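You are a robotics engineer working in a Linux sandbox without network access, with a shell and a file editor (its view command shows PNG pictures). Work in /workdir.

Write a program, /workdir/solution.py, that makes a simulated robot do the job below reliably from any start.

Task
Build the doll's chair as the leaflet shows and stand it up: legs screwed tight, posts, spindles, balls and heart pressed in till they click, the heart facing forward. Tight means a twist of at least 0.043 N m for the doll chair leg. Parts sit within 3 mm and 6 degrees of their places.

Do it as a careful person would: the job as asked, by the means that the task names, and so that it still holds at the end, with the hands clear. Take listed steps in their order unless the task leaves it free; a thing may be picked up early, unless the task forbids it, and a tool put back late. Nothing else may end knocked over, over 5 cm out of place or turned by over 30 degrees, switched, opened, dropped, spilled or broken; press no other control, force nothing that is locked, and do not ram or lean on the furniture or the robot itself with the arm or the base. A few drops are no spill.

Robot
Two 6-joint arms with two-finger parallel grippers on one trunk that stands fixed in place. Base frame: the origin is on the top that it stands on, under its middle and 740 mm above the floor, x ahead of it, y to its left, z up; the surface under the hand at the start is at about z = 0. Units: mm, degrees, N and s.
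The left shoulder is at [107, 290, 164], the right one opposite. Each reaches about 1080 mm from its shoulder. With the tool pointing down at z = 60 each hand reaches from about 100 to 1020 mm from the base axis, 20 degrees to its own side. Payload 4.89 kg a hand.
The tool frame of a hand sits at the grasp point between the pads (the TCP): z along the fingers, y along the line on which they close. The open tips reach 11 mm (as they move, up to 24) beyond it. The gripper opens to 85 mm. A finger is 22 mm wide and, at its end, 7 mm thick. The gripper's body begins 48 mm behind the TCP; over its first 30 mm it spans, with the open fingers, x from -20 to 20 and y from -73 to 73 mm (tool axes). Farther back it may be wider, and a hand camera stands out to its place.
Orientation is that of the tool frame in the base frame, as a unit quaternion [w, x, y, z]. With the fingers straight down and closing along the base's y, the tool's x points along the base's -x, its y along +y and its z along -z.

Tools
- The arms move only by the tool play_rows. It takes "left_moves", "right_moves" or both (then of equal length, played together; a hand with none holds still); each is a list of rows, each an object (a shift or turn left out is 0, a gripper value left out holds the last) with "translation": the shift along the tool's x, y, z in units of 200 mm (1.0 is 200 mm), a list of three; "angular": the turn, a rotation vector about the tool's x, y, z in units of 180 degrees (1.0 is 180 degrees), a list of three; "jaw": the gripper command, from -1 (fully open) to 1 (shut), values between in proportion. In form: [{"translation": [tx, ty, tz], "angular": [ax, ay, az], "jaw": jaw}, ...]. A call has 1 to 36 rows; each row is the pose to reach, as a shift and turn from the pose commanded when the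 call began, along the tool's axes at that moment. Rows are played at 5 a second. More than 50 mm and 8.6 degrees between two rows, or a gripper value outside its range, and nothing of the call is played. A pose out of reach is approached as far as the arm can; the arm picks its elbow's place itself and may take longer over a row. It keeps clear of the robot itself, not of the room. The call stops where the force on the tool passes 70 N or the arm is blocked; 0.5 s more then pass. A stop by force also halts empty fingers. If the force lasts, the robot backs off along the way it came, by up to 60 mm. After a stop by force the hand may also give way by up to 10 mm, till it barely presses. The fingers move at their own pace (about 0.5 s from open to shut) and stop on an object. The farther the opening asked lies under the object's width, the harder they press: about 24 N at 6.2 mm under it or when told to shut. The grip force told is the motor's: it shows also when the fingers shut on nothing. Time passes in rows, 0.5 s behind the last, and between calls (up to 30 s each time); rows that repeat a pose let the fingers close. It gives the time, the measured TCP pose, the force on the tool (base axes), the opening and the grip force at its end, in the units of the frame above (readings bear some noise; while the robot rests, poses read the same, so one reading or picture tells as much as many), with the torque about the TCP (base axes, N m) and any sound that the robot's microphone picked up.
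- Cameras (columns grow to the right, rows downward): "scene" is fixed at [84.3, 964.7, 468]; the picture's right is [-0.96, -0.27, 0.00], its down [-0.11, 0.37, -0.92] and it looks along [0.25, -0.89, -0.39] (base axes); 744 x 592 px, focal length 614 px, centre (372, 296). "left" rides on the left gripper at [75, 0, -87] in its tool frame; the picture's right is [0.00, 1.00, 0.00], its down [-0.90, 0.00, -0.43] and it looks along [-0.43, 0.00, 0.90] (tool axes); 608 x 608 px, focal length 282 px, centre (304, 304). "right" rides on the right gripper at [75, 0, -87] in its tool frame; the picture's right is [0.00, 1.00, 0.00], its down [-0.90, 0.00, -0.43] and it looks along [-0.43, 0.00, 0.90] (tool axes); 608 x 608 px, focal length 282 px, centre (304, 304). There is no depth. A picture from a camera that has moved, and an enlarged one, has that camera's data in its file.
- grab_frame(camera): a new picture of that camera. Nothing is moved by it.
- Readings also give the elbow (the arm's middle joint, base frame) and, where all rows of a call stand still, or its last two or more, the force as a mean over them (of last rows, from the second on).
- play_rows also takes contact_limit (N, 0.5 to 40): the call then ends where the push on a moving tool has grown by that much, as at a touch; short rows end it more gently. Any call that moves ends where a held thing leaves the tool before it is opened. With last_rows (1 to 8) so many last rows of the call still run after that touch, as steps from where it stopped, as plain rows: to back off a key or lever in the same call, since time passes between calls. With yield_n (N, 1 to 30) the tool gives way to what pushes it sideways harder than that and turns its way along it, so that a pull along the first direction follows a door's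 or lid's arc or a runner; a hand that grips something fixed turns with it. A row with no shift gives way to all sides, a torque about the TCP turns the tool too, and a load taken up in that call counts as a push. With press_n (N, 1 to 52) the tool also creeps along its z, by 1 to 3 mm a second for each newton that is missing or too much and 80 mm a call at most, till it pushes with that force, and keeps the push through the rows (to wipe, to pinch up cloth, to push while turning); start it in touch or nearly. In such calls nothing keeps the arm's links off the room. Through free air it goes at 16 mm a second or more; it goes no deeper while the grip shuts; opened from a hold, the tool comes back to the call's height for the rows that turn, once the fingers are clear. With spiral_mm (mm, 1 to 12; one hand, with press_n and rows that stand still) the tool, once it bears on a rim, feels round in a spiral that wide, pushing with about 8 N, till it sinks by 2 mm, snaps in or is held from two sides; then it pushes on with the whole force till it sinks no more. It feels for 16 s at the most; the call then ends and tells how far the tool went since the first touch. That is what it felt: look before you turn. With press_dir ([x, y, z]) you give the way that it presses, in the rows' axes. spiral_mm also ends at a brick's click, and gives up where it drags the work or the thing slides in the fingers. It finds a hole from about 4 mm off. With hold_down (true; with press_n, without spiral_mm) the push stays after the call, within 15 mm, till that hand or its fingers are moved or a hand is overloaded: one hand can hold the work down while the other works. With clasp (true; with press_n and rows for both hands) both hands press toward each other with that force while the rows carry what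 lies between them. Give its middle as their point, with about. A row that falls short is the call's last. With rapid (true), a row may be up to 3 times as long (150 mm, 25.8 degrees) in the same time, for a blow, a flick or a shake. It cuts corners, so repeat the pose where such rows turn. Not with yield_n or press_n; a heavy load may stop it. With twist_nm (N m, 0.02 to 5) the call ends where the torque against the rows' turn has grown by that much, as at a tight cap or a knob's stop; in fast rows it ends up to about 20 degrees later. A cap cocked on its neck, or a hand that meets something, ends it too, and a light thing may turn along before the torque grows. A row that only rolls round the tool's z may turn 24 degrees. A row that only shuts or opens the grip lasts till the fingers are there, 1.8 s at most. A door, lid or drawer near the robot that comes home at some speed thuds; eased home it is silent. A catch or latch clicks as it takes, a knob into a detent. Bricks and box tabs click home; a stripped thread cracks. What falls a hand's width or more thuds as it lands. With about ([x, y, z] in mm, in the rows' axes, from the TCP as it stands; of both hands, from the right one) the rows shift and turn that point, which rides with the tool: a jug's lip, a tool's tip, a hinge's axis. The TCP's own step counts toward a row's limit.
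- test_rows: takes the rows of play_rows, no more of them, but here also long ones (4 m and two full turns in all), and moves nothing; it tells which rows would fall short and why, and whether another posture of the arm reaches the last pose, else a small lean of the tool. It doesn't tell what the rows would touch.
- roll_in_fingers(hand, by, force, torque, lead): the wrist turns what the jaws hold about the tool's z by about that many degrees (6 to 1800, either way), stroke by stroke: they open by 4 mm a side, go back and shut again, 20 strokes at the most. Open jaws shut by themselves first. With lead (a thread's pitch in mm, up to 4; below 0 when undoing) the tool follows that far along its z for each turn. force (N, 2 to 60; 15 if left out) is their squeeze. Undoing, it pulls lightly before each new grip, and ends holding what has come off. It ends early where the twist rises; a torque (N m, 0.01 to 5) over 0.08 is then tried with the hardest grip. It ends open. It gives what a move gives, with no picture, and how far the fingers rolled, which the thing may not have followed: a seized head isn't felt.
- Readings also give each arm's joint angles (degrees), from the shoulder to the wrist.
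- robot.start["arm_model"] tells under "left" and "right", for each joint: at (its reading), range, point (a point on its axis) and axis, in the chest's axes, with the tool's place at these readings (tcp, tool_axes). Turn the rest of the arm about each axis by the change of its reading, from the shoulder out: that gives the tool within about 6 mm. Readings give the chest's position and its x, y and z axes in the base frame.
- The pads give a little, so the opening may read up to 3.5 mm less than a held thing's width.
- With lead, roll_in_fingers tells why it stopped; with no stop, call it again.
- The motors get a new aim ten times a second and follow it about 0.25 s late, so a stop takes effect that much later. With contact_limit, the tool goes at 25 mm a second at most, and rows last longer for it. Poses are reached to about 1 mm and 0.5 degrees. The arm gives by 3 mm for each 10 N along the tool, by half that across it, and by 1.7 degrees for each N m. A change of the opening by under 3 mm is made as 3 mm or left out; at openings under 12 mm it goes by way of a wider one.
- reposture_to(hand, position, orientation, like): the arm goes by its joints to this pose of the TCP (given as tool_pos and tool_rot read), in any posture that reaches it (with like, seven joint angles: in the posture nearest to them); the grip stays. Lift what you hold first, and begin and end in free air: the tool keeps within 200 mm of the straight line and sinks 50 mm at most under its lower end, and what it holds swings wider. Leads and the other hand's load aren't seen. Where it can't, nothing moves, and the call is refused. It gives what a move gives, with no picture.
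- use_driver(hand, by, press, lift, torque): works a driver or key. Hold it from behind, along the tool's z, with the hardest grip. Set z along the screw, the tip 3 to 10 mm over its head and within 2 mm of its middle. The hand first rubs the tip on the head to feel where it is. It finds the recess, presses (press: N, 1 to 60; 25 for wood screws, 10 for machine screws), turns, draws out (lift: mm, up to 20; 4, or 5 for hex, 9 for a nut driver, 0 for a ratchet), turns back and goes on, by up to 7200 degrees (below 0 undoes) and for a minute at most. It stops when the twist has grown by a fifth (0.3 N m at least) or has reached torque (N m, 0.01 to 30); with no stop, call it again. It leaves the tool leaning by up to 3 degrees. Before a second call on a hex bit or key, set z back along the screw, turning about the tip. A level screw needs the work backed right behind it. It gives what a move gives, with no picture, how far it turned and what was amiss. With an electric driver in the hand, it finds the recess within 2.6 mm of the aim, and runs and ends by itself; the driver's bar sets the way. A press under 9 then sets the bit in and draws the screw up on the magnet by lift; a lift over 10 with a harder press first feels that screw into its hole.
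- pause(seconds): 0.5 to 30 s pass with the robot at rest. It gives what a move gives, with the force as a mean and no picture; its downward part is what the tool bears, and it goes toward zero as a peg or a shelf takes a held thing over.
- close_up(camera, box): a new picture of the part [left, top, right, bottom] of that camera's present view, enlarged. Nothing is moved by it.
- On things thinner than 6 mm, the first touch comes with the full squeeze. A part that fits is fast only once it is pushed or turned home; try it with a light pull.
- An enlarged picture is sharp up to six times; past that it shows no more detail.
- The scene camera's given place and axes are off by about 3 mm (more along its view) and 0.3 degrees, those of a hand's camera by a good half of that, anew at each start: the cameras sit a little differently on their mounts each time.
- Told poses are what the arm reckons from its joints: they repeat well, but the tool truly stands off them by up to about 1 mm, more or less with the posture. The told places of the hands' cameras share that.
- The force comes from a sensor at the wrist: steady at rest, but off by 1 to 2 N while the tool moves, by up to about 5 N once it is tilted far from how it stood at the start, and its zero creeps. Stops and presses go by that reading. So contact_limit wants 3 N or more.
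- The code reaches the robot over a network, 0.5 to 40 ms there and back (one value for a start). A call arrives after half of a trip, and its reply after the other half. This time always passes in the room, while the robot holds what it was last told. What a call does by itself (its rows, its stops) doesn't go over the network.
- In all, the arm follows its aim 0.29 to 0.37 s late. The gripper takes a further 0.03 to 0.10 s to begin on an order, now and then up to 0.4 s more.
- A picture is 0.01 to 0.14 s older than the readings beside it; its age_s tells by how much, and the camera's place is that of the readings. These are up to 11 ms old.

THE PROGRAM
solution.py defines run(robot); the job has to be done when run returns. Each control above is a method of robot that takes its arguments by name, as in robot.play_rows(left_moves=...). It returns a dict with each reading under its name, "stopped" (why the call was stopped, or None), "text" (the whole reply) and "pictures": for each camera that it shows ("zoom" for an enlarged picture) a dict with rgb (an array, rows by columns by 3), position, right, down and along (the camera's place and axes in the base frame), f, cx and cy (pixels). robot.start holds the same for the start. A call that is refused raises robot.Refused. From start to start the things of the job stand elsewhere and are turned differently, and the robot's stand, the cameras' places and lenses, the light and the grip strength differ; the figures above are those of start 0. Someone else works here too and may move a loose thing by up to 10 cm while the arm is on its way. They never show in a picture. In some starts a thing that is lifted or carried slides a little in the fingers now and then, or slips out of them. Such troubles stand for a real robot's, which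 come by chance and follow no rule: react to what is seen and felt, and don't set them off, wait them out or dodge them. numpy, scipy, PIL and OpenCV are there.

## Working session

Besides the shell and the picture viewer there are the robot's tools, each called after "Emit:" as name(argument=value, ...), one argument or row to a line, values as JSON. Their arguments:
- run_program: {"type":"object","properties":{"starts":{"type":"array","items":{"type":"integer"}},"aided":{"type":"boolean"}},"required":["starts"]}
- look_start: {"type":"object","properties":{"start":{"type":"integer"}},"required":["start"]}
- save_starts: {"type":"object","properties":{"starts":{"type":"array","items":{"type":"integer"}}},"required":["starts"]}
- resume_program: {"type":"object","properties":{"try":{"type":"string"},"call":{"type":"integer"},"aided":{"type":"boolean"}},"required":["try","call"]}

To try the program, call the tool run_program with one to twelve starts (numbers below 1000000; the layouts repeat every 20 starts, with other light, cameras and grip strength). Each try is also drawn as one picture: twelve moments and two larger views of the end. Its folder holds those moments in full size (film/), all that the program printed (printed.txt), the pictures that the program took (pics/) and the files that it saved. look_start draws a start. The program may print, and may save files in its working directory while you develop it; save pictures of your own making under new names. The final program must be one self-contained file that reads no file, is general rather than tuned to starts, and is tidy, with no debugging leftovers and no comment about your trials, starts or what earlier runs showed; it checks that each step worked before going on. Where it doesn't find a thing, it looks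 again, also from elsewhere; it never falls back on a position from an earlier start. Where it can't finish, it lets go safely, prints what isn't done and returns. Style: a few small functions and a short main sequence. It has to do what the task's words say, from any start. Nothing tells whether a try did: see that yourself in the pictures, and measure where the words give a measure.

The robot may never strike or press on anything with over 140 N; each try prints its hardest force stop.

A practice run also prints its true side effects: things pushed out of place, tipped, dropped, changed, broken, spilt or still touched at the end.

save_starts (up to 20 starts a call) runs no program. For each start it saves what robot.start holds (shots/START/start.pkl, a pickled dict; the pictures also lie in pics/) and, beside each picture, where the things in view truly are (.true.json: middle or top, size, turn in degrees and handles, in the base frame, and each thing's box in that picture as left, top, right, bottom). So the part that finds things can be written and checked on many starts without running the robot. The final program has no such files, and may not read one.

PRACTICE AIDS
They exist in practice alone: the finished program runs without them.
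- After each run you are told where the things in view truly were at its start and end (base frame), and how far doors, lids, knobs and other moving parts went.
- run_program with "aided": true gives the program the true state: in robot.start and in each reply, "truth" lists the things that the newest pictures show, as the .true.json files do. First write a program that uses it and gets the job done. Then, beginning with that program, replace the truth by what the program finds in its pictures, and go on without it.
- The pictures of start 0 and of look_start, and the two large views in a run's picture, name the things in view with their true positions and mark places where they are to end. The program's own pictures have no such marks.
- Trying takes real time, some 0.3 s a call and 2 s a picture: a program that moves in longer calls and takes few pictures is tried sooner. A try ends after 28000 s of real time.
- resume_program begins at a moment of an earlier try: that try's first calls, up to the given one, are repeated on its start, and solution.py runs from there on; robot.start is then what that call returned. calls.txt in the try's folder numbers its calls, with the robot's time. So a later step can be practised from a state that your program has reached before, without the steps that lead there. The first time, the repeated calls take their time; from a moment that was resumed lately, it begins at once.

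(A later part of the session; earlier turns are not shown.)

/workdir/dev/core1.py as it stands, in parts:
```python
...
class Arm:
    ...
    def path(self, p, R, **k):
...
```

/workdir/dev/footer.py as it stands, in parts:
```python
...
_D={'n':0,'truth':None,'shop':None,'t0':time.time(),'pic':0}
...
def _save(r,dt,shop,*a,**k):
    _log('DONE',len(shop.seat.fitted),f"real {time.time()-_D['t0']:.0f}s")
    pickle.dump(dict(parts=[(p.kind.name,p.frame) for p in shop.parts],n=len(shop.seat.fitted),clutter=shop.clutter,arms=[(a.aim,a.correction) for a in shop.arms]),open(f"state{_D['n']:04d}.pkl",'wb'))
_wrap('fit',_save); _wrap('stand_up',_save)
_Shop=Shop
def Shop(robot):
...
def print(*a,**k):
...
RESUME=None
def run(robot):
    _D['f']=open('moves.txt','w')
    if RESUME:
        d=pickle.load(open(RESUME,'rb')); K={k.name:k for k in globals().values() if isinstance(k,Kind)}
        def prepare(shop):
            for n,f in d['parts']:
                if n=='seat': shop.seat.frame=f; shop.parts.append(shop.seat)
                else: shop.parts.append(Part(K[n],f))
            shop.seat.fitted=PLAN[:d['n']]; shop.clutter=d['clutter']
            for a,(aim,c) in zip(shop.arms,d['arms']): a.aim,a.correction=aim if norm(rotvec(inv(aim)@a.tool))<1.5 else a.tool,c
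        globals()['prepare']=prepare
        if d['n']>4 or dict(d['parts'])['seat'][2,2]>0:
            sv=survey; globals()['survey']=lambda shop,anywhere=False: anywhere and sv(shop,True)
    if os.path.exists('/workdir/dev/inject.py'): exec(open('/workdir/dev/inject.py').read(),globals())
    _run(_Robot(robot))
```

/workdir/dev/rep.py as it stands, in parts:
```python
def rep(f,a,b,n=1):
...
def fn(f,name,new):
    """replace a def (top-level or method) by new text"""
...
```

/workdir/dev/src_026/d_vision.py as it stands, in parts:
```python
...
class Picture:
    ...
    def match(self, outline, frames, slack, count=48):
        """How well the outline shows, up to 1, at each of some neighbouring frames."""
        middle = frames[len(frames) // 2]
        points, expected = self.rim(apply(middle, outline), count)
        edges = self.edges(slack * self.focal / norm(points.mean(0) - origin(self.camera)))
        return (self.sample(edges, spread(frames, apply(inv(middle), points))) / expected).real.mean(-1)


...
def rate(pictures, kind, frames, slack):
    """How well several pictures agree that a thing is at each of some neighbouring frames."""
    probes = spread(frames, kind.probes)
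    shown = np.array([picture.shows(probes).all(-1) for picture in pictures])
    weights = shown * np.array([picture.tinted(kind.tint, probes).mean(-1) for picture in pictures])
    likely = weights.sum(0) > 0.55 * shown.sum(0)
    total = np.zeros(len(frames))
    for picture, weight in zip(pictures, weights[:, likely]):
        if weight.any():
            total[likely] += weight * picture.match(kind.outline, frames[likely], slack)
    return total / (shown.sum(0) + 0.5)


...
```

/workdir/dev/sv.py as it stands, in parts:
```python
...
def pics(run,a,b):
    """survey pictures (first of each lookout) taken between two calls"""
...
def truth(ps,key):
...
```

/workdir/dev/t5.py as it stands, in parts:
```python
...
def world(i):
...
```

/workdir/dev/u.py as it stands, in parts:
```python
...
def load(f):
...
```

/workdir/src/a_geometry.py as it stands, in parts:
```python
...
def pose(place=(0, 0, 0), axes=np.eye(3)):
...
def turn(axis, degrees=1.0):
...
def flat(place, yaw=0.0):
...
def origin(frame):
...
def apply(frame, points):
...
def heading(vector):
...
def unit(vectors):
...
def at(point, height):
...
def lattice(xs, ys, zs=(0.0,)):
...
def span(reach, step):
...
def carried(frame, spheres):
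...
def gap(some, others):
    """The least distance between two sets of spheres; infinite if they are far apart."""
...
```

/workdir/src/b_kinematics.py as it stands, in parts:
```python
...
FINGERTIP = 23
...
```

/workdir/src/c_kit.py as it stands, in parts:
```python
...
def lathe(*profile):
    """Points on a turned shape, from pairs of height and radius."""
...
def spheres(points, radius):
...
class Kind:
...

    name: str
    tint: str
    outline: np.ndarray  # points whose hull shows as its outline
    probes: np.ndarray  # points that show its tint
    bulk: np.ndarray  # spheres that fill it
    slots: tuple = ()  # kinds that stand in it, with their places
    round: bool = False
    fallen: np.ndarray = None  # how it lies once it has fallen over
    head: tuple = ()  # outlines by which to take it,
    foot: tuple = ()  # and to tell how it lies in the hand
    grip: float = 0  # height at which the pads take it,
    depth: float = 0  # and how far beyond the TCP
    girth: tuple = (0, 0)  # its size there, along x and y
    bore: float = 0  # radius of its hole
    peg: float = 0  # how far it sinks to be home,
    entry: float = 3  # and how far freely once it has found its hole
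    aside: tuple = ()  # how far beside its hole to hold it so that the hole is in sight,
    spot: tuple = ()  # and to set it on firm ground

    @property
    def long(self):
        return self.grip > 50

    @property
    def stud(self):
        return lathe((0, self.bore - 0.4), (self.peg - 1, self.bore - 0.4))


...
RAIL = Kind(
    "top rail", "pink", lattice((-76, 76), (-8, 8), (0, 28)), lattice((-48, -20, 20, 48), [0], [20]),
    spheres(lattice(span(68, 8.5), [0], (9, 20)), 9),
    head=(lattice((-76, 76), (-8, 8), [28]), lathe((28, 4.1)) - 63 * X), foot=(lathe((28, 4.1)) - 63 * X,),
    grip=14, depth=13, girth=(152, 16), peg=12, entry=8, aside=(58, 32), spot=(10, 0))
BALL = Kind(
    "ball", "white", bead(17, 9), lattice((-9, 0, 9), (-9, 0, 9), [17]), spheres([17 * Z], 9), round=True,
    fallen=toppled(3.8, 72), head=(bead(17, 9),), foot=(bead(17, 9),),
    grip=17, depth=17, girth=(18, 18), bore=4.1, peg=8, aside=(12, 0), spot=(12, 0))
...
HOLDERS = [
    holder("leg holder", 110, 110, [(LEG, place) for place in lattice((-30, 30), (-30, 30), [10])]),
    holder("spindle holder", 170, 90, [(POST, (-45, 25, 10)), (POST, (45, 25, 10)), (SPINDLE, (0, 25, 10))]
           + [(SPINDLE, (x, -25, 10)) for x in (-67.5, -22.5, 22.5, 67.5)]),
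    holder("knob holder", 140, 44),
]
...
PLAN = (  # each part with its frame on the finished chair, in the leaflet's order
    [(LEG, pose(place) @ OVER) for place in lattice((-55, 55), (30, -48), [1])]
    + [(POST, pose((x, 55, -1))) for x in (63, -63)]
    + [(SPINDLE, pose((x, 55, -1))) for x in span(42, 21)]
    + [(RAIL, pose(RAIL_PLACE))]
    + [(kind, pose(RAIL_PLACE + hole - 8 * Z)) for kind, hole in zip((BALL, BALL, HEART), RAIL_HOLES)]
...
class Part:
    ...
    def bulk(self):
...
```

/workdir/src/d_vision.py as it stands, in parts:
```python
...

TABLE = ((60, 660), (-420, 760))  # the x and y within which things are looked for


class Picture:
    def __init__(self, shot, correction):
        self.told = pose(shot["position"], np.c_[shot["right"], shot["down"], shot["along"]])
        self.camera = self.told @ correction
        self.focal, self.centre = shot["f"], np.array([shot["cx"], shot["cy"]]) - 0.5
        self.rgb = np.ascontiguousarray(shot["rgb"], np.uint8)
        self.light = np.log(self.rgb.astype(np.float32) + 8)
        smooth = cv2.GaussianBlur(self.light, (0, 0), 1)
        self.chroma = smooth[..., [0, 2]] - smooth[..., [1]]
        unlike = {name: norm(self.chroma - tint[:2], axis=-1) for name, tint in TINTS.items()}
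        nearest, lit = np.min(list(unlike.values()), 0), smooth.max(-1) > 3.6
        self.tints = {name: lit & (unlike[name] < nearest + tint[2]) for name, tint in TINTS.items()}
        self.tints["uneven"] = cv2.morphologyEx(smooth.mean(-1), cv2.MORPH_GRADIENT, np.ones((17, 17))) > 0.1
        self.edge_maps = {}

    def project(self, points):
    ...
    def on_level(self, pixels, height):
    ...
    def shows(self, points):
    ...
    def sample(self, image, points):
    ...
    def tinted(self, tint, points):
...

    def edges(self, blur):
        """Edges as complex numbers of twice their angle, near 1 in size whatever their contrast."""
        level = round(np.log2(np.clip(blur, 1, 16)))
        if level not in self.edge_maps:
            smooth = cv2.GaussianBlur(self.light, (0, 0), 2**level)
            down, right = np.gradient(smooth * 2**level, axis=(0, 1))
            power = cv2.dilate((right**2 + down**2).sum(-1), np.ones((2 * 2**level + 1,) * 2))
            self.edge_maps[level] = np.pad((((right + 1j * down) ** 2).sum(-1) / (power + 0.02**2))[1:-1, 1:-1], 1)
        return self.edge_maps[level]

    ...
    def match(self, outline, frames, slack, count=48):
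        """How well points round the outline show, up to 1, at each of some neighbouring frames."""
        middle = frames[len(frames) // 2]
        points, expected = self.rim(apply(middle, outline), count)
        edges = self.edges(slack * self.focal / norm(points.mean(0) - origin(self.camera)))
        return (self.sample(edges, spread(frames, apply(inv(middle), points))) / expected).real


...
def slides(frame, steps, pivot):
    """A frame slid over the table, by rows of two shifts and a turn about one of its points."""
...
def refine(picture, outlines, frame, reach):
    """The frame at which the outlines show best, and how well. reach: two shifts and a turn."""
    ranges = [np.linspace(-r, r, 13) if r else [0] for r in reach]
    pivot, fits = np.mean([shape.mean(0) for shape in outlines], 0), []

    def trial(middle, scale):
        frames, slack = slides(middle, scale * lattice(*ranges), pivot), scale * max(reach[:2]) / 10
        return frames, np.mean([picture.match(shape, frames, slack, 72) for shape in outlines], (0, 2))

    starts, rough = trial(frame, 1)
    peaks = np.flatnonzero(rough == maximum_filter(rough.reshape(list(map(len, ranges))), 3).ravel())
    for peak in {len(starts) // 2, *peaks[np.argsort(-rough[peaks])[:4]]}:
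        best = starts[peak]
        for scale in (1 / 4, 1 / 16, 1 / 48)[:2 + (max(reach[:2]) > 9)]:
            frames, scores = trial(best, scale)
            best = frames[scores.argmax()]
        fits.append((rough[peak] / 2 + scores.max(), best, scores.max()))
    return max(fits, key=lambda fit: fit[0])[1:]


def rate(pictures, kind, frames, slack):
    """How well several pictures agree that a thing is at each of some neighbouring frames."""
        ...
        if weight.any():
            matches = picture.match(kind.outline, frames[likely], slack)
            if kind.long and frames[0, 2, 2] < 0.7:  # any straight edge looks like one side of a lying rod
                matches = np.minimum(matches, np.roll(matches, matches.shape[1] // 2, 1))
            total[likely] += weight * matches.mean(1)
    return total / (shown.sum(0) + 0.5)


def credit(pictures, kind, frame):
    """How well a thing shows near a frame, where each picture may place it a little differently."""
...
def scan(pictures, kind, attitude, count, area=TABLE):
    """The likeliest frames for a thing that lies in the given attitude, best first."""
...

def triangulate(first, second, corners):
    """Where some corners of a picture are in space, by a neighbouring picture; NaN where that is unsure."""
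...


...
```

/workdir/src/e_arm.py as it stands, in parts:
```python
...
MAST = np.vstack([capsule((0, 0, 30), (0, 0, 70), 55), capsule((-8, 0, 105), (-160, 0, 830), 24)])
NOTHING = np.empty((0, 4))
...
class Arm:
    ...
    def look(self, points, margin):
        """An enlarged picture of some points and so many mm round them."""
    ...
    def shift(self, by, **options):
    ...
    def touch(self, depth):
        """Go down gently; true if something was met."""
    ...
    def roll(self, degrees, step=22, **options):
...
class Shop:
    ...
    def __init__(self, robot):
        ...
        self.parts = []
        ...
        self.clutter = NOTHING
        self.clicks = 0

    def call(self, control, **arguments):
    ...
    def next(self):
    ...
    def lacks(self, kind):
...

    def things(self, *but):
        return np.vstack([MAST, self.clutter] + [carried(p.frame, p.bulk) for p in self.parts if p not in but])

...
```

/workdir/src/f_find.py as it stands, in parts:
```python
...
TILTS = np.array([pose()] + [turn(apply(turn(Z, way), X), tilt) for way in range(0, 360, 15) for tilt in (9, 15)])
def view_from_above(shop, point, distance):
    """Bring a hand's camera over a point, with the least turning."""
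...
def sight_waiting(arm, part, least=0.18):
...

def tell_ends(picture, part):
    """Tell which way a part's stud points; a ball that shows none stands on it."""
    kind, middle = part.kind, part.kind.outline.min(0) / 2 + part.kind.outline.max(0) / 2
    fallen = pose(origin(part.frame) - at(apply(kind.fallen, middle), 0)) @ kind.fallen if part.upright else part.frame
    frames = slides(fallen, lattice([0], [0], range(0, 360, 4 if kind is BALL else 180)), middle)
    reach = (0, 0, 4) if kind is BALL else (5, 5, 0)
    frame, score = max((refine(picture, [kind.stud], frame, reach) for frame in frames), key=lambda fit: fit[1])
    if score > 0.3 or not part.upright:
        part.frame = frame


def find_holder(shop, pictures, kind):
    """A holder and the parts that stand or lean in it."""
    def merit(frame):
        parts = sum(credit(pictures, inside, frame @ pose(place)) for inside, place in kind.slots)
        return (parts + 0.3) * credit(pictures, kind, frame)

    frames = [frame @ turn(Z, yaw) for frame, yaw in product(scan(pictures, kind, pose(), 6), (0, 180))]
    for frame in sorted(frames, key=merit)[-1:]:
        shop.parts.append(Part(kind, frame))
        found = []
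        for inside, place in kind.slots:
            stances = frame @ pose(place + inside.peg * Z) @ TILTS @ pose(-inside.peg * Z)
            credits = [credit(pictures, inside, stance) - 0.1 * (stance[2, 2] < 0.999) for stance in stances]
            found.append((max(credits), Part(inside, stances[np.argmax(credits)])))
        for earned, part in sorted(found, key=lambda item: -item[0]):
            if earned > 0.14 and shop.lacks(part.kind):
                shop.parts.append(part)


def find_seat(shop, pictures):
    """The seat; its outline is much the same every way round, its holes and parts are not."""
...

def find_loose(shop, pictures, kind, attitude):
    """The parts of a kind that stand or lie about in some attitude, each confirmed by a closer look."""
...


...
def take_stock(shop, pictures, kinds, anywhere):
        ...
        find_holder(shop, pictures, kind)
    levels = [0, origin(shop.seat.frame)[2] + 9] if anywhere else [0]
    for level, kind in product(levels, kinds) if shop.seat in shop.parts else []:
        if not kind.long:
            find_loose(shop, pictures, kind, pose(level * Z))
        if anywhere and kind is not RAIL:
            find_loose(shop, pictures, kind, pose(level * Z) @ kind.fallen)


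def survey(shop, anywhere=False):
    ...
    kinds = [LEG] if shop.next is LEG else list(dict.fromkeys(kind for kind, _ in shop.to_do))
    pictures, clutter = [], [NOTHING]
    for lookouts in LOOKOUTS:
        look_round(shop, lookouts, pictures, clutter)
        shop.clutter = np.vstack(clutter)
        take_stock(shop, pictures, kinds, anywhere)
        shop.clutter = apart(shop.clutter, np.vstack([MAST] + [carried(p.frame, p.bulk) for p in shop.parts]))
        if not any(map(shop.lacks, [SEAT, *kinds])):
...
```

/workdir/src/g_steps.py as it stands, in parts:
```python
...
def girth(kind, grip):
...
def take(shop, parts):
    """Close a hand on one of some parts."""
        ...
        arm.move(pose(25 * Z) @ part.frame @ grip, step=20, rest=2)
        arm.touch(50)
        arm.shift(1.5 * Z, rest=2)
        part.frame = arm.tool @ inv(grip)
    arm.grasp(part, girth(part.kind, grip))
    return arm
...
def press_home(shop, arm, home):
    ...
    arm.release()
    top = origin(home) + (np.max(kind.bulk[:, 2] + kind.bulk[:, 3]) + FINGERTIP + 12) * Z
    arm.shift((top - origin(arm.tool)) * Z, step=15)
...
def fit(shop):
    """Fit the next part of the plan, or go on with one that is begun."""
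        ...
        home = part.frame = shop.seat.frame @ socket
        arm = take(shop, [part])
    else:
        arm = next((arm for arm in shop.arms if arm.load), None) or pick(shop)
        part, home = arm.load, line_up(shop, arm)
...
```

View /workdir/dev/m.jpg

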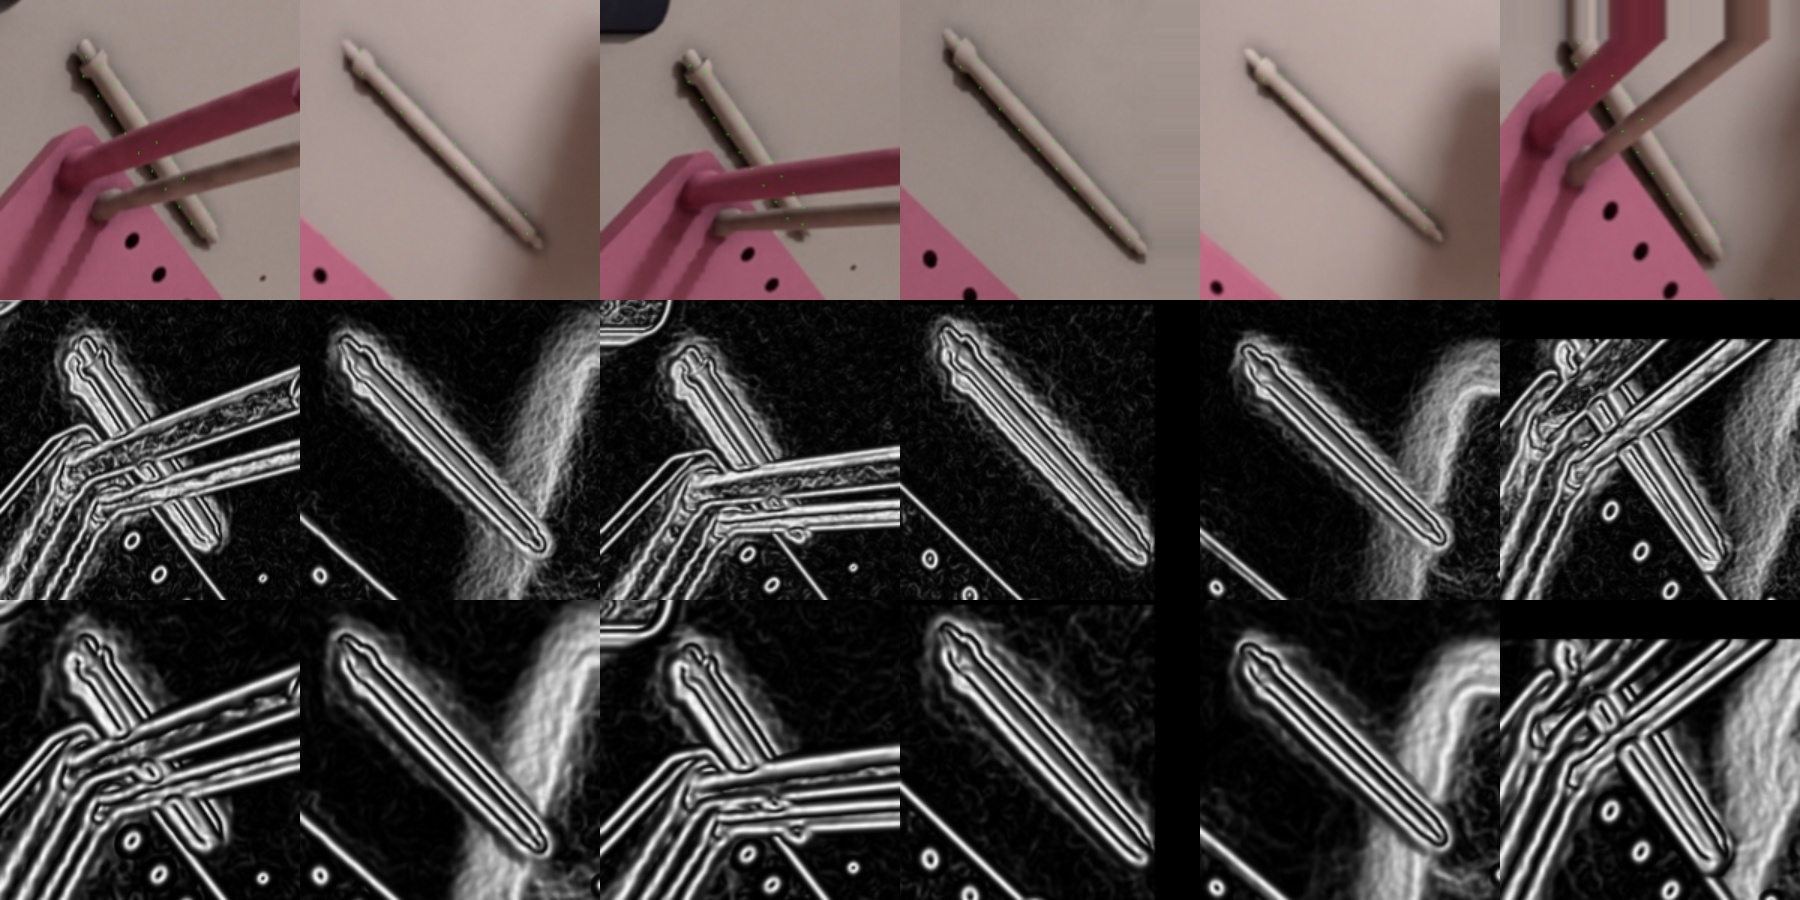

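```bash
cd /workdir/dev; cat > e.py <<'E'
from rep import *
rep('d','"""How well points round the outline show, up','"""How well the outline shows, up')
rep('d',"/ expected).real\n","/ expected).real.mean(-1)\n")
rep('d',"for shape in outlines], (0, 2))","for shape in outlines], 0)")
rep('d',"""            matches = picture.match(kind.outline, frames[likely], slack)
            if kind.long and frames[0, 2, 2] < 0.7:  # any straight edge looks like one side of a lying rod
                matches = np.minimum(matches, np.roll(matches, matches.shape[1] // 2, 1))
            total[likely] += weight * matches.mean(1)
""","""            total[likely] += weight * picture.match(kind.outline, frames[likely], slack)
""")
rep('d',"self.chroma = smooth[..., [0, 2]] - smooth[..., [1]]","self.chroma, self.level = smooth[..., [0, 2]] - smooth[..., [1]], smooth.mean(-1)")
rep('d',"cv2.morphologyEx(smooth.mean(-1),","cv2.morphologyEx(self.level,")
rep('d','''    def edges(self, blur):''','''    def ridge(self, kind, points, along):
        """Whether points seem to lie on a rod that runs some way: in its tint, lighter than or unlike both flanks."""
        side = unit(np.cross(along, points - origin(self.camera))) * (0.6 * kind.girth[0] + 1.5)
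        flanks = np.array([points + side, points - side])
        unlike = norm(self.sample(self.chroma, points) - self.sample(self.chroma, flanks), axis=-1) > 0.17
        lighter = self.sample(self.level, points) - self.sample(self.level, flanks) > 0.08
        return self.shows(points) & self.tinted(kind.tint, points) & (unlike | lighter).all(0)

    def without(self, bulk):
        """This picture with no tints where some spheres are."""
        result, free = copy(self), np.ones(self.level.shape, np.uint8)
        for sphere in bulk[self.shows(bulk[:, :3])]:
            radius = (sphere[3] + 4) * self.focal / apply(inv(self.camera), sphere[:3])[2]
            cv2.circle(free, self.project(sphere[:3]).astype(int).tolist(), int(radius), 0, -1)
        result.tints = {name: mask & (free > 0) for name, mask in self.tints.items()}
        return result

    def edges(self, blur):''')
rep('d','''def triangulate(''','''def strokes(picture, kind):
    """The pixels at both ends of whatever looks like a rod of some kind."""
    size = picture.rgb.shape[0] // 2
    points = picture.on_level(2 * lattice(range(size), range(size))[:, 1::-1], 30)
    mask = np.any([picture.ridge(kind, points, apply(turn(Z, way), X)) for way in range(0, 180, 45)], 0)
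    lines = cv2.HoughLinesP(np.uint8(mask.reshape(size, size)), 1, 0.01, 22, minLineLength=25, maxLineGap=10)
    return [] if lines is None else 2 * lines.reshape(-1, 2, 2)


def stray_rods(pictures, earlier, kind):
    """Frames for rods that lie or lean anyhow, and that some earlier pictures do not show; best first."""
    def votes(views, ends):
        points, along = np.linspace(*ends, 20), ends[1] - ends[0]
        return sum(view.ridge(kind, points, along).mean(0) ** 2 for view in views)

    found, heights = [], np.arange(kind.fallen[2, 3], 260, 3)
    for picture in pictures:
        for pixels in strokes(picture, kind):
            rays = np.array([picture.on_level(pixels, height) for height in heights])
            first, second = np.nonzero(abs(cdist(rays[:, 0], rays[:, 1]) - kind.length + 5) < 12)
            if len(first):
                ends = np.array([rays[first, 0], rays[second, 1]])
                merits = votes(pictures, ends) - (first + second) / 300
                best = ends[:, merits.argmax()]
                found.append((merits.max() - 1.5 * votes(earlier, best), best.mean(0), unit(best[1] - best[0])))
    frames = []
    for merit, middle, along in sorted(found, key=lambda item: -item[0]):
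        if merit > 0.4 and all(norm(apply(frame, kind.length / 2 * Z) - middle) > 25 for frame in frames):
            tilt = np.degrees(np.arccos(along[2]))
            frames.append(flat(middle, heading(along) + 90) @ turn(X, tilt) @ pose(-kind.length / 2 * Z))
    return frames[:6]


def triangulate(''')
rep('c','''    @property
    def stud(self):''','''    @property
    def length(self):
        return np.max(self.bulk[:, 2] + self.bulk[:, 3])

    @property
    def stud(self):''')
rep('g',"(np.max(kind.bulk[:, 2] + kind.bulk[:, 3]) + FINGERTIP + 12)","(kind.length + FINGERTIP + 12)")
fn('f','find_holder','''
def find_holder(shop, pictures, kind):
    """A holder and the parts that stand or lean in it."""
    fits = []
    for frame, yaw in product(scan(pictures, kind, pose(), 6), (0, 180)):
        near = slides(frame @ turn(Z, yaw), lattice(span(16, 2), span(16, 2), span(4, 2)), 0 * Z)
        parts = sum(rate(pictures, inside, near @ pose(place), 3) for inside, place in kind.slots)
        merits = (parts + 1) * rate(pictures, kind, near, 3)
        fits.append((merits.max(), near[merits.argmax()]))
    for _, frame in sorted(fits, key=lambda fit: fit[0])[-1:]:
        shop.parts.append(Part(kind, frame))
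        found = []
        for inside, place in kind.slots:
            stances = frame @ pose(place + inside.peg * Z) @ TILTS @ pose(-inside.peg * Z)
            credits = [credit(pictures, inside, stance) - 0.1 * (stance[2, 2] < 0.999) for stance in stances]
            found.append((max(credits), Part(inside, stances[np.argmax(credits)])))
        for earned, part in sorted(found, key=lambda item: -item[0]):
            if earned > 0.14 and shop.lacks(part.kind):
                shop.parts.append(part)
''')
E
python3 e.py; cat t11.py; cat > t15.py <<'E'
from sv import *
run,a,b,n=sys.argv[1],int(sys.argv[2]),int(sys.argv[3]),int(sys.argv[4])
ps=pics(run,a,b); shop=world(0); shop.seat.fitted=PLAN[:n]; shop.parts=[]
first=pics(sys.argv[5] if len(sys.argv)>5 else run,0,45)
t=time.time(); find_seat(shop,ps)
for k in HOLDERS: find_holder(shop,ps,k)
print([(p.kind.name,origin(p.frame)[:2].round().tolist()) for p in shop.parts],round(time.time()-t))
k=PLAN[n][0]
known=np.vstack([carried(p.frame,p.bulk) for p in shop.parts if p.kind.grip]+[carried(shop.seat.frame@s,kk.bulk) for kk,s in shop.seat.fitted if kk is k]+[NOTHING])
t=time.time(); qs=[p.without(known) for p in ps]; print([len(strokes(p,k)) for p in qs])
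for f in stray_rods(qs,first,k):
    pts=apply(f,lattice([0],[0],np.linspace(0,k.length,20)))
    print(apply(f,k.length/2*Z),round(np.degrees(np.arccos(f[2,2]))),np.array([p.ridge(k,pts,f[:3,2]).mean() for p in qs]),np.array([p.ridge(k,pts,f[:3,2]).mean() for p in first]))
print(round(time.time()-t),truth(ps,k.name.split()[-1]))
E
python3 t15.py 028_start52 412 436 7; grep -E "look_round" ../runs/026_start30/moves.txt | cut -c1-30 | head -30 | tr '\n' ' '
```

```text
from sv import *
def surveys(run):
    ns=[int(re.match(r'\[(\d+)',l)[1]) for l in open(f'/workdir/runs/{run}/moves.txt') if 'r travel<look_round' in l and re.search(r'p=\[2[78]\d\.\d, -1[56]',l)]
    return [pics(run,n,n+24)[:8] for n in ns]
if __name__=='__main__':
  for run in sys.argv[1:]:
    for ps in surveys(run)[:2]:
        out=[]
        for k,key in zip(HOLDERS,('leg holder','spindle holder')):
            f=[p.frame for p in world(int(run.split('start')[1])%20).parts if p.kind is k][0]
            if k is HOLDERS[1]: f=max((f,f@pose(50*Y)),key=lambda g:credit(ps,k,g))
            near=slides(f,lattice(span(4,2),span(4,2)),0*Z); pr=apply(f,k.probes)
            c=scan(ps,k,pose(),3); rank=[i for i,g in enumerate(c) if norm(origin(g-f))<10]
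            out.append(f"{key[:4]} rank{rank} rate {rate(ps,k,near,3).max():.2f} cr {credit(ps,k,f):.2f} oth {max([0]+[credit(ps,k,g) for g in c if norm(origin(g-f))>10]):.2f} tint {''.join(str(p.tinted('wood',pr).sum()) for p in ps if p.shows(pr).all())} mid {''.join(str(int(p.tinted('wood',pr.mean(0)))) for p in ps if p.shows(pr.mean(0)))}")
        print(run[4:],' | '.join(out),flush=True)
        if 'rank[]' in str(out): print(origin(f),heading(f[:,0]),[(origin(g)[:2].round().tolist(),round(heading(g[:,0]))) for g in c])
        if 0:
            t=time.time(); c=scan(ps,BALL,pose(),5); B=np.array([b[0] for b in truth(ps,'ball')]); print('   balls',[(round(norm(B[:,:2]-origin(g)[:2],axis=1).min()),round(float(credit(ps,BALL,g)),2)) for g in c],agreement(ps,'uneven',B+[0,0,4]),f'{time.time()-t:.0f}s',np.mean([p.tints['uneven'].mean() for p in ps]).round(2))
[('seat', [216.0, 68.0]), ('leg holder', [330.0, 389.0]), ('spindle holder', [360.0, -54.0]), ('spindle', [327.0, -49.0]), ('spindle', [352.0, -87.0]), ('spindle', [302.0, -12.0]), ('knob holder', [454.0, 371.0])] 17
[21, 30, 42, 25, 33, 27, 42, 14]
[457.35 150.48  92.5 ] 93 [0.   0.65 0.   0.55 0.9  0.5  0.65 0.35] [0.   0.25 0.   0.05 0.4  0.4  0.   0.  ]
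[127.77 171.57  53.5 ] 38 [0.   0.05 0.   0.   0.95 0.9  0.   0.  ] [0. 0. 0. 0. 0. 0. 0. 0.]
[268.08  26.21  94.  ] 91 [0.   0.95 0.25 0.85 0.   0.   0.   0.  ] [0.   0.   0.   0.   0.05 0.   0.   0.  ]
[ 254.47 -283.56   10.  ] 91 [1.   0.05 0.8  0.   0.2  0.   0.05 0.  ] [0. 0. 0. 0. 0. 0. 0. 0.]
[316.8 -54.5 113.5] 21 [0.   0.   0.85 0.95 0.25 0.   0.   0.  ] [0.   0.1  0.   0.   0.05 0.   0.05 0.  ]
[453.96 105.77  94.  ] 91 [0.   0.9  0.   0.8  0.6  0.25 0.2  0.1 ] [0.   0.2  0.   0.05 0.3  0.15 0.2  0.  ]
15 [((105.0, 152.0, 5.0), 91), ((148.0, 69.0, 177.0), 0), ((304.0, -13.0, 79.0), 0), ((328.0, -51.0, 79.0), 0), ((352.0, -88.0, 79.0), 0)]
[4|8.3] r travel<look_round  p [7|11.4] r travel<look_round   [10|12.8] r look_round<survey  [14|21.1] l travel<look_round  [17|24.0] l travel<look_round  [20|25.4] l look_round<survey  [51|114.8] r travel<look_round [54|117.8] r travel<look_round [57|119.2] r look_round<survey [61|129.4] l travel<look_round [64|132.2] l travel<look_round [67|133.6] l look_round<survey [71|149.0] r travel<look_round [74|153.4] r travel<look_round [77|154.8] r look_round<survey [81|162.7] l travel<look_round [84|166.7] l travel<look_round [87|168.0] l look_round<survey [91|189.4] r travel<look_round [94|192.8] r travel<look_round [97|194.2] r look_round<survey [101|205.1] l travel<look_roun [104|208.7] l travel<look_roun [107|210.1] l look_round<surve 
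```

```bash
cd /workdir/dev; cat > e.py <<'E'
from rep import *
fn('d','ridge','''
    def ridge(self, kind, points, along):
        """Whether points seem to lie on a rod that runs some way: in its tint, and lighter than or unlike the ground."""
        side = unit(np.cross(along, points - origin(self.camera))) * kind.girth[0] / 2
        flanks = points + np.multiply.outer([[1.1, 1.6], [-1.1, -1.6]], side)
        ground = self.sample(self.chroma, flanks[:, 1])
        unlike = norm(self.sample(self.chroma, points) - ground, axis=-1) > 0.17
        lighter = self.sample(self.level, points) - self.sample(self.level, flanks).min(1) > 0.17
        apart = lighter.all(0) | (unlike.all(0) & (norm(ground[0] - ground[1], axis=-1) < 0.17))
        return self.shows(points) & self.tinted(kind.tint, points) & apart
''')
E
python3 e.py; cat >> t15.py <<'E'
ims=[]
F=stray_rods(qs,first,k)
for p in qs[:8]:
    im=p.rgb[:,:,::-1].copy()
    for l in strokes(p,k): cv2.line(im,l[0].tolist(),l[1].tolist(),(0,255,0),1)
    for i,f in enumerate(F):
        l=p.project(apply(f,[0*Z,k.length*Z])).astype(int); cv2.line(im,l[0].tolist(),l[1].tolist(),(255,0,0),1); cv2.putText(im,str(i),l[0].tolist(),0,.8,(255,0,0),2)
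    ims.append(cv2.resize(im,(400,400),interpolation=cv2.INTER_AREA))
cv2.imwrite('m.jpg',np.vstack([np.hstack(ims[i:i+4]) for i in (0,4)]))
E
python3 t15.py 028_start52 412 436 7
```

```text
[('seat', [216.0, 68.0]), ('leg holder', [330.0, 389.0]), ('spindle holder', [360.0, -54.0]), ('spindle', [327.0, -49.0]), ('spindle', [352.0, -87.0]), ('spindle', [302.0, -12.0]), ('knob holder', [454.0, 371.0])] 18
[2, 3, 14, 4, 13, 6, 9, 2]
[135.64 178.03  62.5 ] 157 [0.   0.   0.   0.   0.95 0.9  0.   0.  ] [0. 0. 0. 0. 0. 0. 0. 0.]
[106.   152.35  13.  ] 91 [0.   0.05 0.   0.   0.9  0.5  0.   0.  ] [0. 0. 0. 0. 0. 0. 0. 0.]
[108.08 139.51  41.5 ] 54 [0.  0.1 0.  0.  0.9 0.4 0.  0. ] [0. 0. 0. 0. 0. 0. 0. 0.]
[118.87 150.66  64.  ] 144 [0.   0.1  0.   0.   0.85 0.4  0.   0.  ] [0. 0. 0. 0. 0. 0. 0. 0.]
[ 421.74 -332.87   28.  ] 69 [0.2  0.   0.95 0.   0.25 0.   0.   0.  ] [0.3 0.  0.  0.  0.2 0.  0.  0. ]
[ 76.72 379.86  91.  ] 24 [0.  0.  0.  0.  0.  0.9 0.  0. ] [0.   0.   0.   0.   0.   0.15 0.   0.  ]
7 [((105.0, 152.0, 5.0), 91), ((148.0, 69.0, 177.0), 0), ((304.0, -13.0, 79.0), 0), ((328.0, -51.0, 79.0), 0), ((352.0, -88.0, 79.0), 0)]
```

View /workdir/dev/m.jpg

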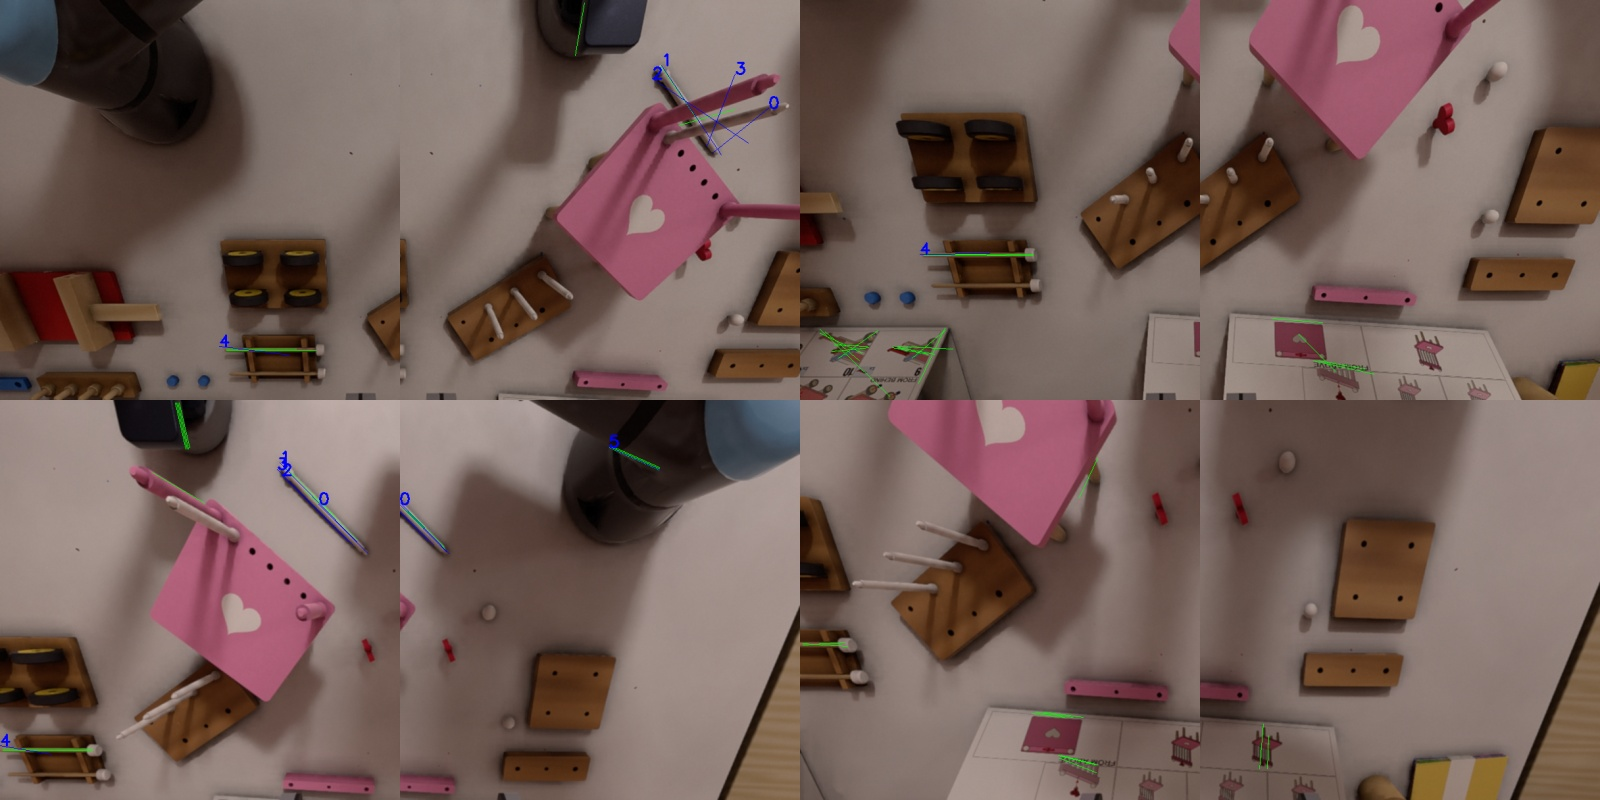

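```bash
cd /workdir/dev; cat > e.py <<'E'
from rep import *
fn('d','stray_rods','''
def stray_rods(pictures, earlier, kind, least):
    """Frames for rods that lie or lean anyhow, if so many pictures show them and no earlier one does; best first."""
    def votes(views, ends):
        return sum(view.ridge(kind, np.linspace(*ends, 20), ends[1] - ends[0]).mean(0) ** 2 for view in views)

    found, heights = [], np.arange(0, 260, 2)
    resting = 0.15 * np.isin(heights, GROUNDS) - heights / 2000
    for picture in pictures:
        for pixels in strokes(picture, kind):
            rays = np.array([picture.on_level(pixels, height + kind.fallen[2, 3]) for height in heights])
            first, second = np.nonzero(abs(cdist(rays[:, 0], rays[:, 1]) - kind.length + 5) < 12)
            if len(first):
                ends = np.array([rays[first, 0], rays[second, 1]])
                merits = votes(pictures, ends) + resting[first] + resting[second]
                found.append((merits.max(), ends[:, merits.argmax()]))
    frames = []
    for merit, ends in sorted(found, key=lambda item: -item[0]):
        middle, along = ends.mean(0), unit(ends[1] - ends[0])
        if merit > least and votes(earlier, ends) < 0.5 and all(norm(origin(old) - middle) > 60 for old in frames):
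            frames.append(flat(middle, heading(along) + 90) @ turn(X, np.degrees(np.arccos(along[2]))))
    return [frame @ pose(-kind.length / 2 * Z) for frame in frames]
''')
rep('d','''things are looked for
''','''things are looked for
GROUNDS = (0, 20, 118)  # the tops of the table, the holders and the standing seat
''')
rep('c',"fallen: np.ndarray = None  # how","fallen: np.ndarray = field(default_factory=pose)  # how")
fn('f','tell_ends','''
def tell_ends(picture, part):
    """Tell which way a fallen part's stud points; a ball that shows none stands on it."""
    kind, middle = part.kind, part.kind.outline.min(0) / 2 + part.kind.outline.max(0) / 2
    if kind is BALL:
        lying = pose(origin(part.frame) - at(apply(kind.fallen, middle), 0)) @ kind.fallen
        frames = slides(lying if part.upright else part.frame, lattice([0], [0], range(0, 360, 4)), middle)
    else:
        frames = part.frame, part.frame @ pose(middle) @ turn(Y, 180) @ pose(-middle)
    reach = (0, 0, 4) if kind is BALL else (5, 5, 0)
    frame, score = max((refine(picture, [kind.stud], frame, reach) for frame in frames), key=lambda fit: fit[1])
    if score > 0.3 or not part.upright:
        part.frame = frame
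''')
fn('f','find_loose','''
def fallen_rods(shop, pictures, kind):
    """Frames for rods outside their holes, each worked out from three closer looks."""
    known = np.vstack([MAST] + [carried(part.frame, part.bulk) for part in shop.parts if part.kind.grip]
                      + [carried(shop.seat.frame @ socket, kind.bulk) for its, socket in shop.seat.fitted if its is kind])
    for frame in stray_rods([picture.without(known) for picture in pictures], shop.earlier, kind, 0.6)[:4]:
        middle, views = apply(frame, kind.length / 2 * Z), []
        for offset in lathe((0, 80))[::12]:
            with suppress(Trouble):
                views.append(view_from_above(shop, at(middle, 0) + offset, 330).look([middle], 130).without(known))
        yield from stray_rods(views, shop.earlier, kind, 1.4)[:1]


def likely_places(shop, pictures, kind, anywhere):
    """Frames at which a part may stand on the table, and then those where it may have fallen."""
    if not kind.long:
        yield from scan(pictures, kind, pose(), 7)
    if anywhere and kind.long:
        yield from fallen_rods(shop, pictures, kind)
    elif anywhere:
        for ground in [part for part in shop.parts if not part.kind.grip]:
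            corners = apply(ground.frame, ground.kind.outline)
            area = np.c_[corners.min(0), corners.max(0)]
            yield from scan(pictures, kind, pose(area[2, 1] * Z) @ kind.fallen, 2, area[:2])
        yield from scan(pictures, kind, kind.fallen, 5)


def find_loose(shop, pictures, kind, anywhere):
    """The parts of a kind that stand or lie about, each confirmed by a closer look."""
    frames = likely_places(shop, pictures, kind, anywhere)
    while shop.lacks(kind) and (frame := next(frames, None)) is not None:
        part, middle = Part(kind, frame), apply(frame, kind.probes.mean(0))
        with suppress(Trouble):
            if gap(spheres([middle], 1), shop.known) > 0:
                picture = sight_waiting(view_from_above(shop, at(middle, 0), 330), part, 0.42 if kind is BALL else 0.33)
                if kind is BALL or not part.upright:
                    tell_ends(picture, part)
                shop.parts.append(part)
''')
rep('f','''    levels = [0, origin(shop.seat.frame)[2] + 9] if anywhere else [0]
    for level, kind in product(levels, kinds) if shop.seat in shop.parts else []:
        if not kind.long:
            find_loose(shop, pictures, kind, pose(level * Z))
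        if anywhere and kind is not RAIL:
            find_loose(shop, pictures, kind, pose(level * Z) @ kind.fallen)
''','''    for kind in kinds if shop.seat in shop.parts else []:
        find_loose(shop, pictures, kind, anywhere)
''')
rep('f',"apart(shop.clutter, np.vstack([MAST] + [carried(p.frame, p.bulk) for p in shop.parts]))","apart(shop.clutter, shop.known)")
rep('f','''    pictures, clutter = [], [NOTHING]
''','''    pictures, clutter = [], [NOTHING]
    if not anywhere:
        shop.earlier = pictures
''')
rep('e','''        self.clicks = 0
''','''        self.earlier = []  # pictures of the table from before any trouble
        self.clicks = 0
''')
rep('e','''    def things(self, *but):''','''    @property
    def known(self):
        return np.vstack([MAST] + [carried(part.frame, part.bulk) for part in self.parts])

    def things(self, *but):''')
rep('g','''        arm.touch(50)
        arm.shift(1.5 * Z, rest=2)
        part.frame = arm.tool @ inv(grip)
''','''        if arm.touch(33):
            arm.shift(1.5 * Z, rest=2)
            part.frame = arm.tool @ inv(grip)
''')
rep('g','''        arm = take(shop, [part])
''','''        arm = take(shop, [part])
        arm.shift(at(origin(home - part.frame), 0), step=3)
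''')
rep('/workdir/dev/footer.py',"clutter=shop.clutter,arms","clutter=shop.clutter,earlier=[(p.n,p.camera) for p in shop.earlier],arms")
rep('/workdir/dev/footer.py',"_Shop=Shop","""_zoom=Arm.zoom
def _z(s,box):
    p=_zoom(s,box); p.n=f"z{_D['n']:04d}"; return p
Arm.zoom=_z
def _pic(n,cam):
    n=os.path.join(os.path.dirname(RESUME),n); d=pickle.load(open(n+'.pkl','rb')); d['rgb']=cv2.imread(n+'.png')[:,:,::-1]
    p=Picture(d,np.eye(4)); p.camera=cam; p.n=n; return p
_Shop=Shop""")
rep('/workdir/dev/footer.py',"shop.clutter=d['clutter']","shop.clutter=d['clutter']; shop.earlier=[_pic(*e) for e in d.get('earlier',[])]")
E
python3 e.py; cat > addearlier.py <<'E'
# give old state files their 'earlier' pictures
from sv import *
for run in sys.argv[1:]:
    ns=[int(re.match(r'\[(\d+)',l)[1]) for l in open(f'/workdir/runs/{run}/moves.txt') if 'travel<look_round' in l]
    for f in glob.glob(f'/workdir/runs/{run}/state*.pkl'):
        d=pickle.load(open(f,'rb')); use=ns[:4] if d['n']<4 else [n for n in ns if n>150][:4]
        d['earlier']=[(f'z{n+k:04d}',(lambda z:pose(z['position'],np.c_[z['right'],z['down'],z['along']])@d['arms'][z['hand']=='right'][1])(pickle.load(open(f'/workdir/runs/{run}/z{n+k:04d}.pkl','rb')))) for n in use for k in (1,2)]
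        pickle.dump(d,open(f,'wb'))
E
python3 addearlier.py 028_start52 028_start24 028_start30 028_start77; ./mk runs/028_start52/state0404.pkl
```

```text
1568 solution.py
```

Emit:
resume_program(
  try="028_start52",
  call=411,
  aided=true,
)

```text
start 52: the program crashed; ended at 774 s after 2 calls; force stops 0; side effects: none; picture: runs/029_start52/film.png
truly, at the start (base frame, mm): doll chair seat middle [380.0, 186.0, 9.0], turned 89.0 degrees; chair top rail middle [486.0, 145.0, 14.0], turned 86.0 degrees; doll chair leg middle [300.0, 422.0, 65.0], turned -91.0 degrees; doll chair leg middle [299.0, 362.0, 65.0], turned -91.0 degrees; doll chair leg middle [360.0, 421.0, 65.0], turned -91.0 degrees; doll chair leg middle [359.0, 361.0, 65.0], turned -91.0 degrees; chair back post middle [358.0, -5.0, 81.0], turned 123.0 degrees; chair back post middle [407.0, -80.0, 81.0], turned 123.0 degrees; chair spindle middle [382.0, -42.0, 79.0], turned 123.0 degrees; chair spindle middle [304.0, -13.0, 79.0], turned 123.0 degrees; chair spindle middle [328.0, -51.0, 79.0], turned 123.0 degrees; chair spindle middle [352.0, -88.0, 79.0], turned 123.0 degrees; chair spindle middle [377.0, -126.0, 79.0], turned 123.0 degrees; chair ball finial middle [219.0, 261.0, 13.0], turned 128.0 degrees; chair ball finial middle [376.0, 303.0, 13.0], turned 147.0 degrees; wooden heart middle [267.0, 207.0, 19.0], turned 23.0 degrees
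truly, at the end (base frame, mm): doll chair seat middle [217.0, 67.0, 109.0], turned 51.0 degrees; chair top rail middle [486.0, 145.0, 14.0], turned 86.0 degrees; doll chair leg middle [159.0, 43.0, 55.0], turned -86.0 degrees; chair back post middle [214.0, 151.0, 179.0], turned 51.0 degrees; chair back post middle [135.0, 53.0, 179.0], turned -130.0 degrees; chair spindle middle [148.0, 69.0, 177.0], turned 156.0 degrees; chair spindle middle [304.0, -13.0, 79.0], turned 123.0 degrees; chair spindle middle [328.0, -51.0, 79.0], turned 123.0 degrees; chair spindle middle [352.0, -88.0, 79.0], turned 123.0 degrees; chair spindle middle [154.0, 195.0, 68.0], turned -142.0 degrees; chair ball finial middle [219.0, 261.0, 13.0], turned 128.0 degrees; chair ball finial middle [376.0, 303.0, 13.0], turned 147.0 degrees; wooden heart middle [267.0, 207.0, 19.0], turned 23.0 degrees; spindle holder middle [361.0, -56.0, 10.0], turned -57.0 degrees
Traceback (most recent call last):
  File "solution.py", line 1568, in run
    _run(_Robot(robot))
    ~~~~^^^^^^^^^^^^^^^
  File "solution.py", line 1456, in run
    prepare(shop)
    ~~~~~~~^^^^^^
  File "solution.py", line 1561, in prepare
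    else: shop.parts.append(Part(K[n],f))
                                 ~^^^
KeyError: 'leg holder'
```

```bash
cd /workdir/dev; sed -i 's/for k in globals().values() if isinstance(k,Kind)/for k in [*globals().values(),*HOLDERS] if isinstance(k,Kind)/' footer.py; cat > inject.py <<'E'
_fit0=fit
def fit(shop):
    if len(shop.seat.fitted)>=12: raise SystemExit
    _fit0(shop)
TRIES=3
E
./mk runs/028_start52/state0404.pkl
```

```text
1568 solution.py
```

Emit:
resume_program(
  try="028_start52",
  call=411,
  aided=true,
)

```text
start 52: the program ran to its end; ended at 1207 s after 202 calls; force stops 0; side effects: none; picture: runs/030_start52/film.png
truly, at the start (base frame, mm): doll chair seat middle [380.0, 186.0, 9.0], turned 89.0 degrees; chair top rail middle [486.0, 145.0, 14.0], turned 86.0 degrees; doll chair leg middle [300.0, 422.0, 65.0], turned -91.0 degrees; doll chair leg middle [299.0, 362.0, 65.0], turned -91.0 degrees; doll chair leg middle [360.0, 421.0, 65.0], turned -91.0 degrees; doll chair leg middle [359.0, 361.0, 65.0], turned -91.0 degrees; chair back post middle [358.0, -5.0, 81.0], turned 123.0 degrees; chair back post middle [407.0, -80.0, 81.0], turned 123.0 degrees; chair spindle middle [382.0, -42.0, 79.0], turned 123.0 degrees; chair spindle middle [304.0, -13.0, 79.0], turned 123.0 degrees; chair spindle middle [328.0, -51.0, 79.0], turned 123.0 degrees; chair spindle middle [352.0, -88.0, 79.0], turned 123.0 degrees; chair spindle middle [377.0, -126.0, 79.0], turned 123.0 degrees; chair ball finial middle [219.0, 261.0, 13.0], turned 128.0 degrees; chair ball finial middle [376.0, 303.0, 13.0], turned 147.0 degrees; wooden heart middle [267.0, 207.0, 19.0], turned 23.0 degrees
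truly, at the end (base frame, mm): doll chair seat middle [218.0, 67.0, 109.0], turned 51.0 degrees; chair top rail middle [486.0, 145.0, 14.0], turned 86.0 degrees; doll chair leg middle [229.0, 128.0, 55.0], turned -86.0 degrees; doll chair leg middle [160.0, 43.0, 55.0], turned -86.0 degrees; doll chair leg middle [220.0, -6.0, 55.0], turned -101.0 degrees; chair back post middle [215.0, 150.0, 179.0], turned 51.0 degrees; chair back post middle [135.0, 53.0, 179.0], turned -130.0 degrees; chair spindle middle [149.0, 69.0, 177.0], turned 156.0 degrees; chair spindle middle [162.0, 85.0, 177.0], turned 50.0 degrees; chair spindle middle [189.0, 118.0, 177.0], turned 156.0 degrees; chair spindle middle [175.0, 102.0, 177.0], turned -144.0 degrees; chair spindle middle [210.0, -73.0, 5.0], turned 3.0 degrees; chair ball finial middle [219.0, 261.0, 13.0], turned 128.0 degrees; chair ball finial middle [376.0, 303.0, 13.0], turned 147.0 degrees; wooden heart middle [267.0, 207.0, 19.0], turned 23.0 degrees
Trouble: the spindle is not where it was.
Trouble: no hand can take a spindle.
Trouble: no hand can take a spindle.
Trouble: the spindle is not where it was.
Stopped: 3 tries in a row failed. Not done: spindle, top rail, ball, ball, heart.
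```

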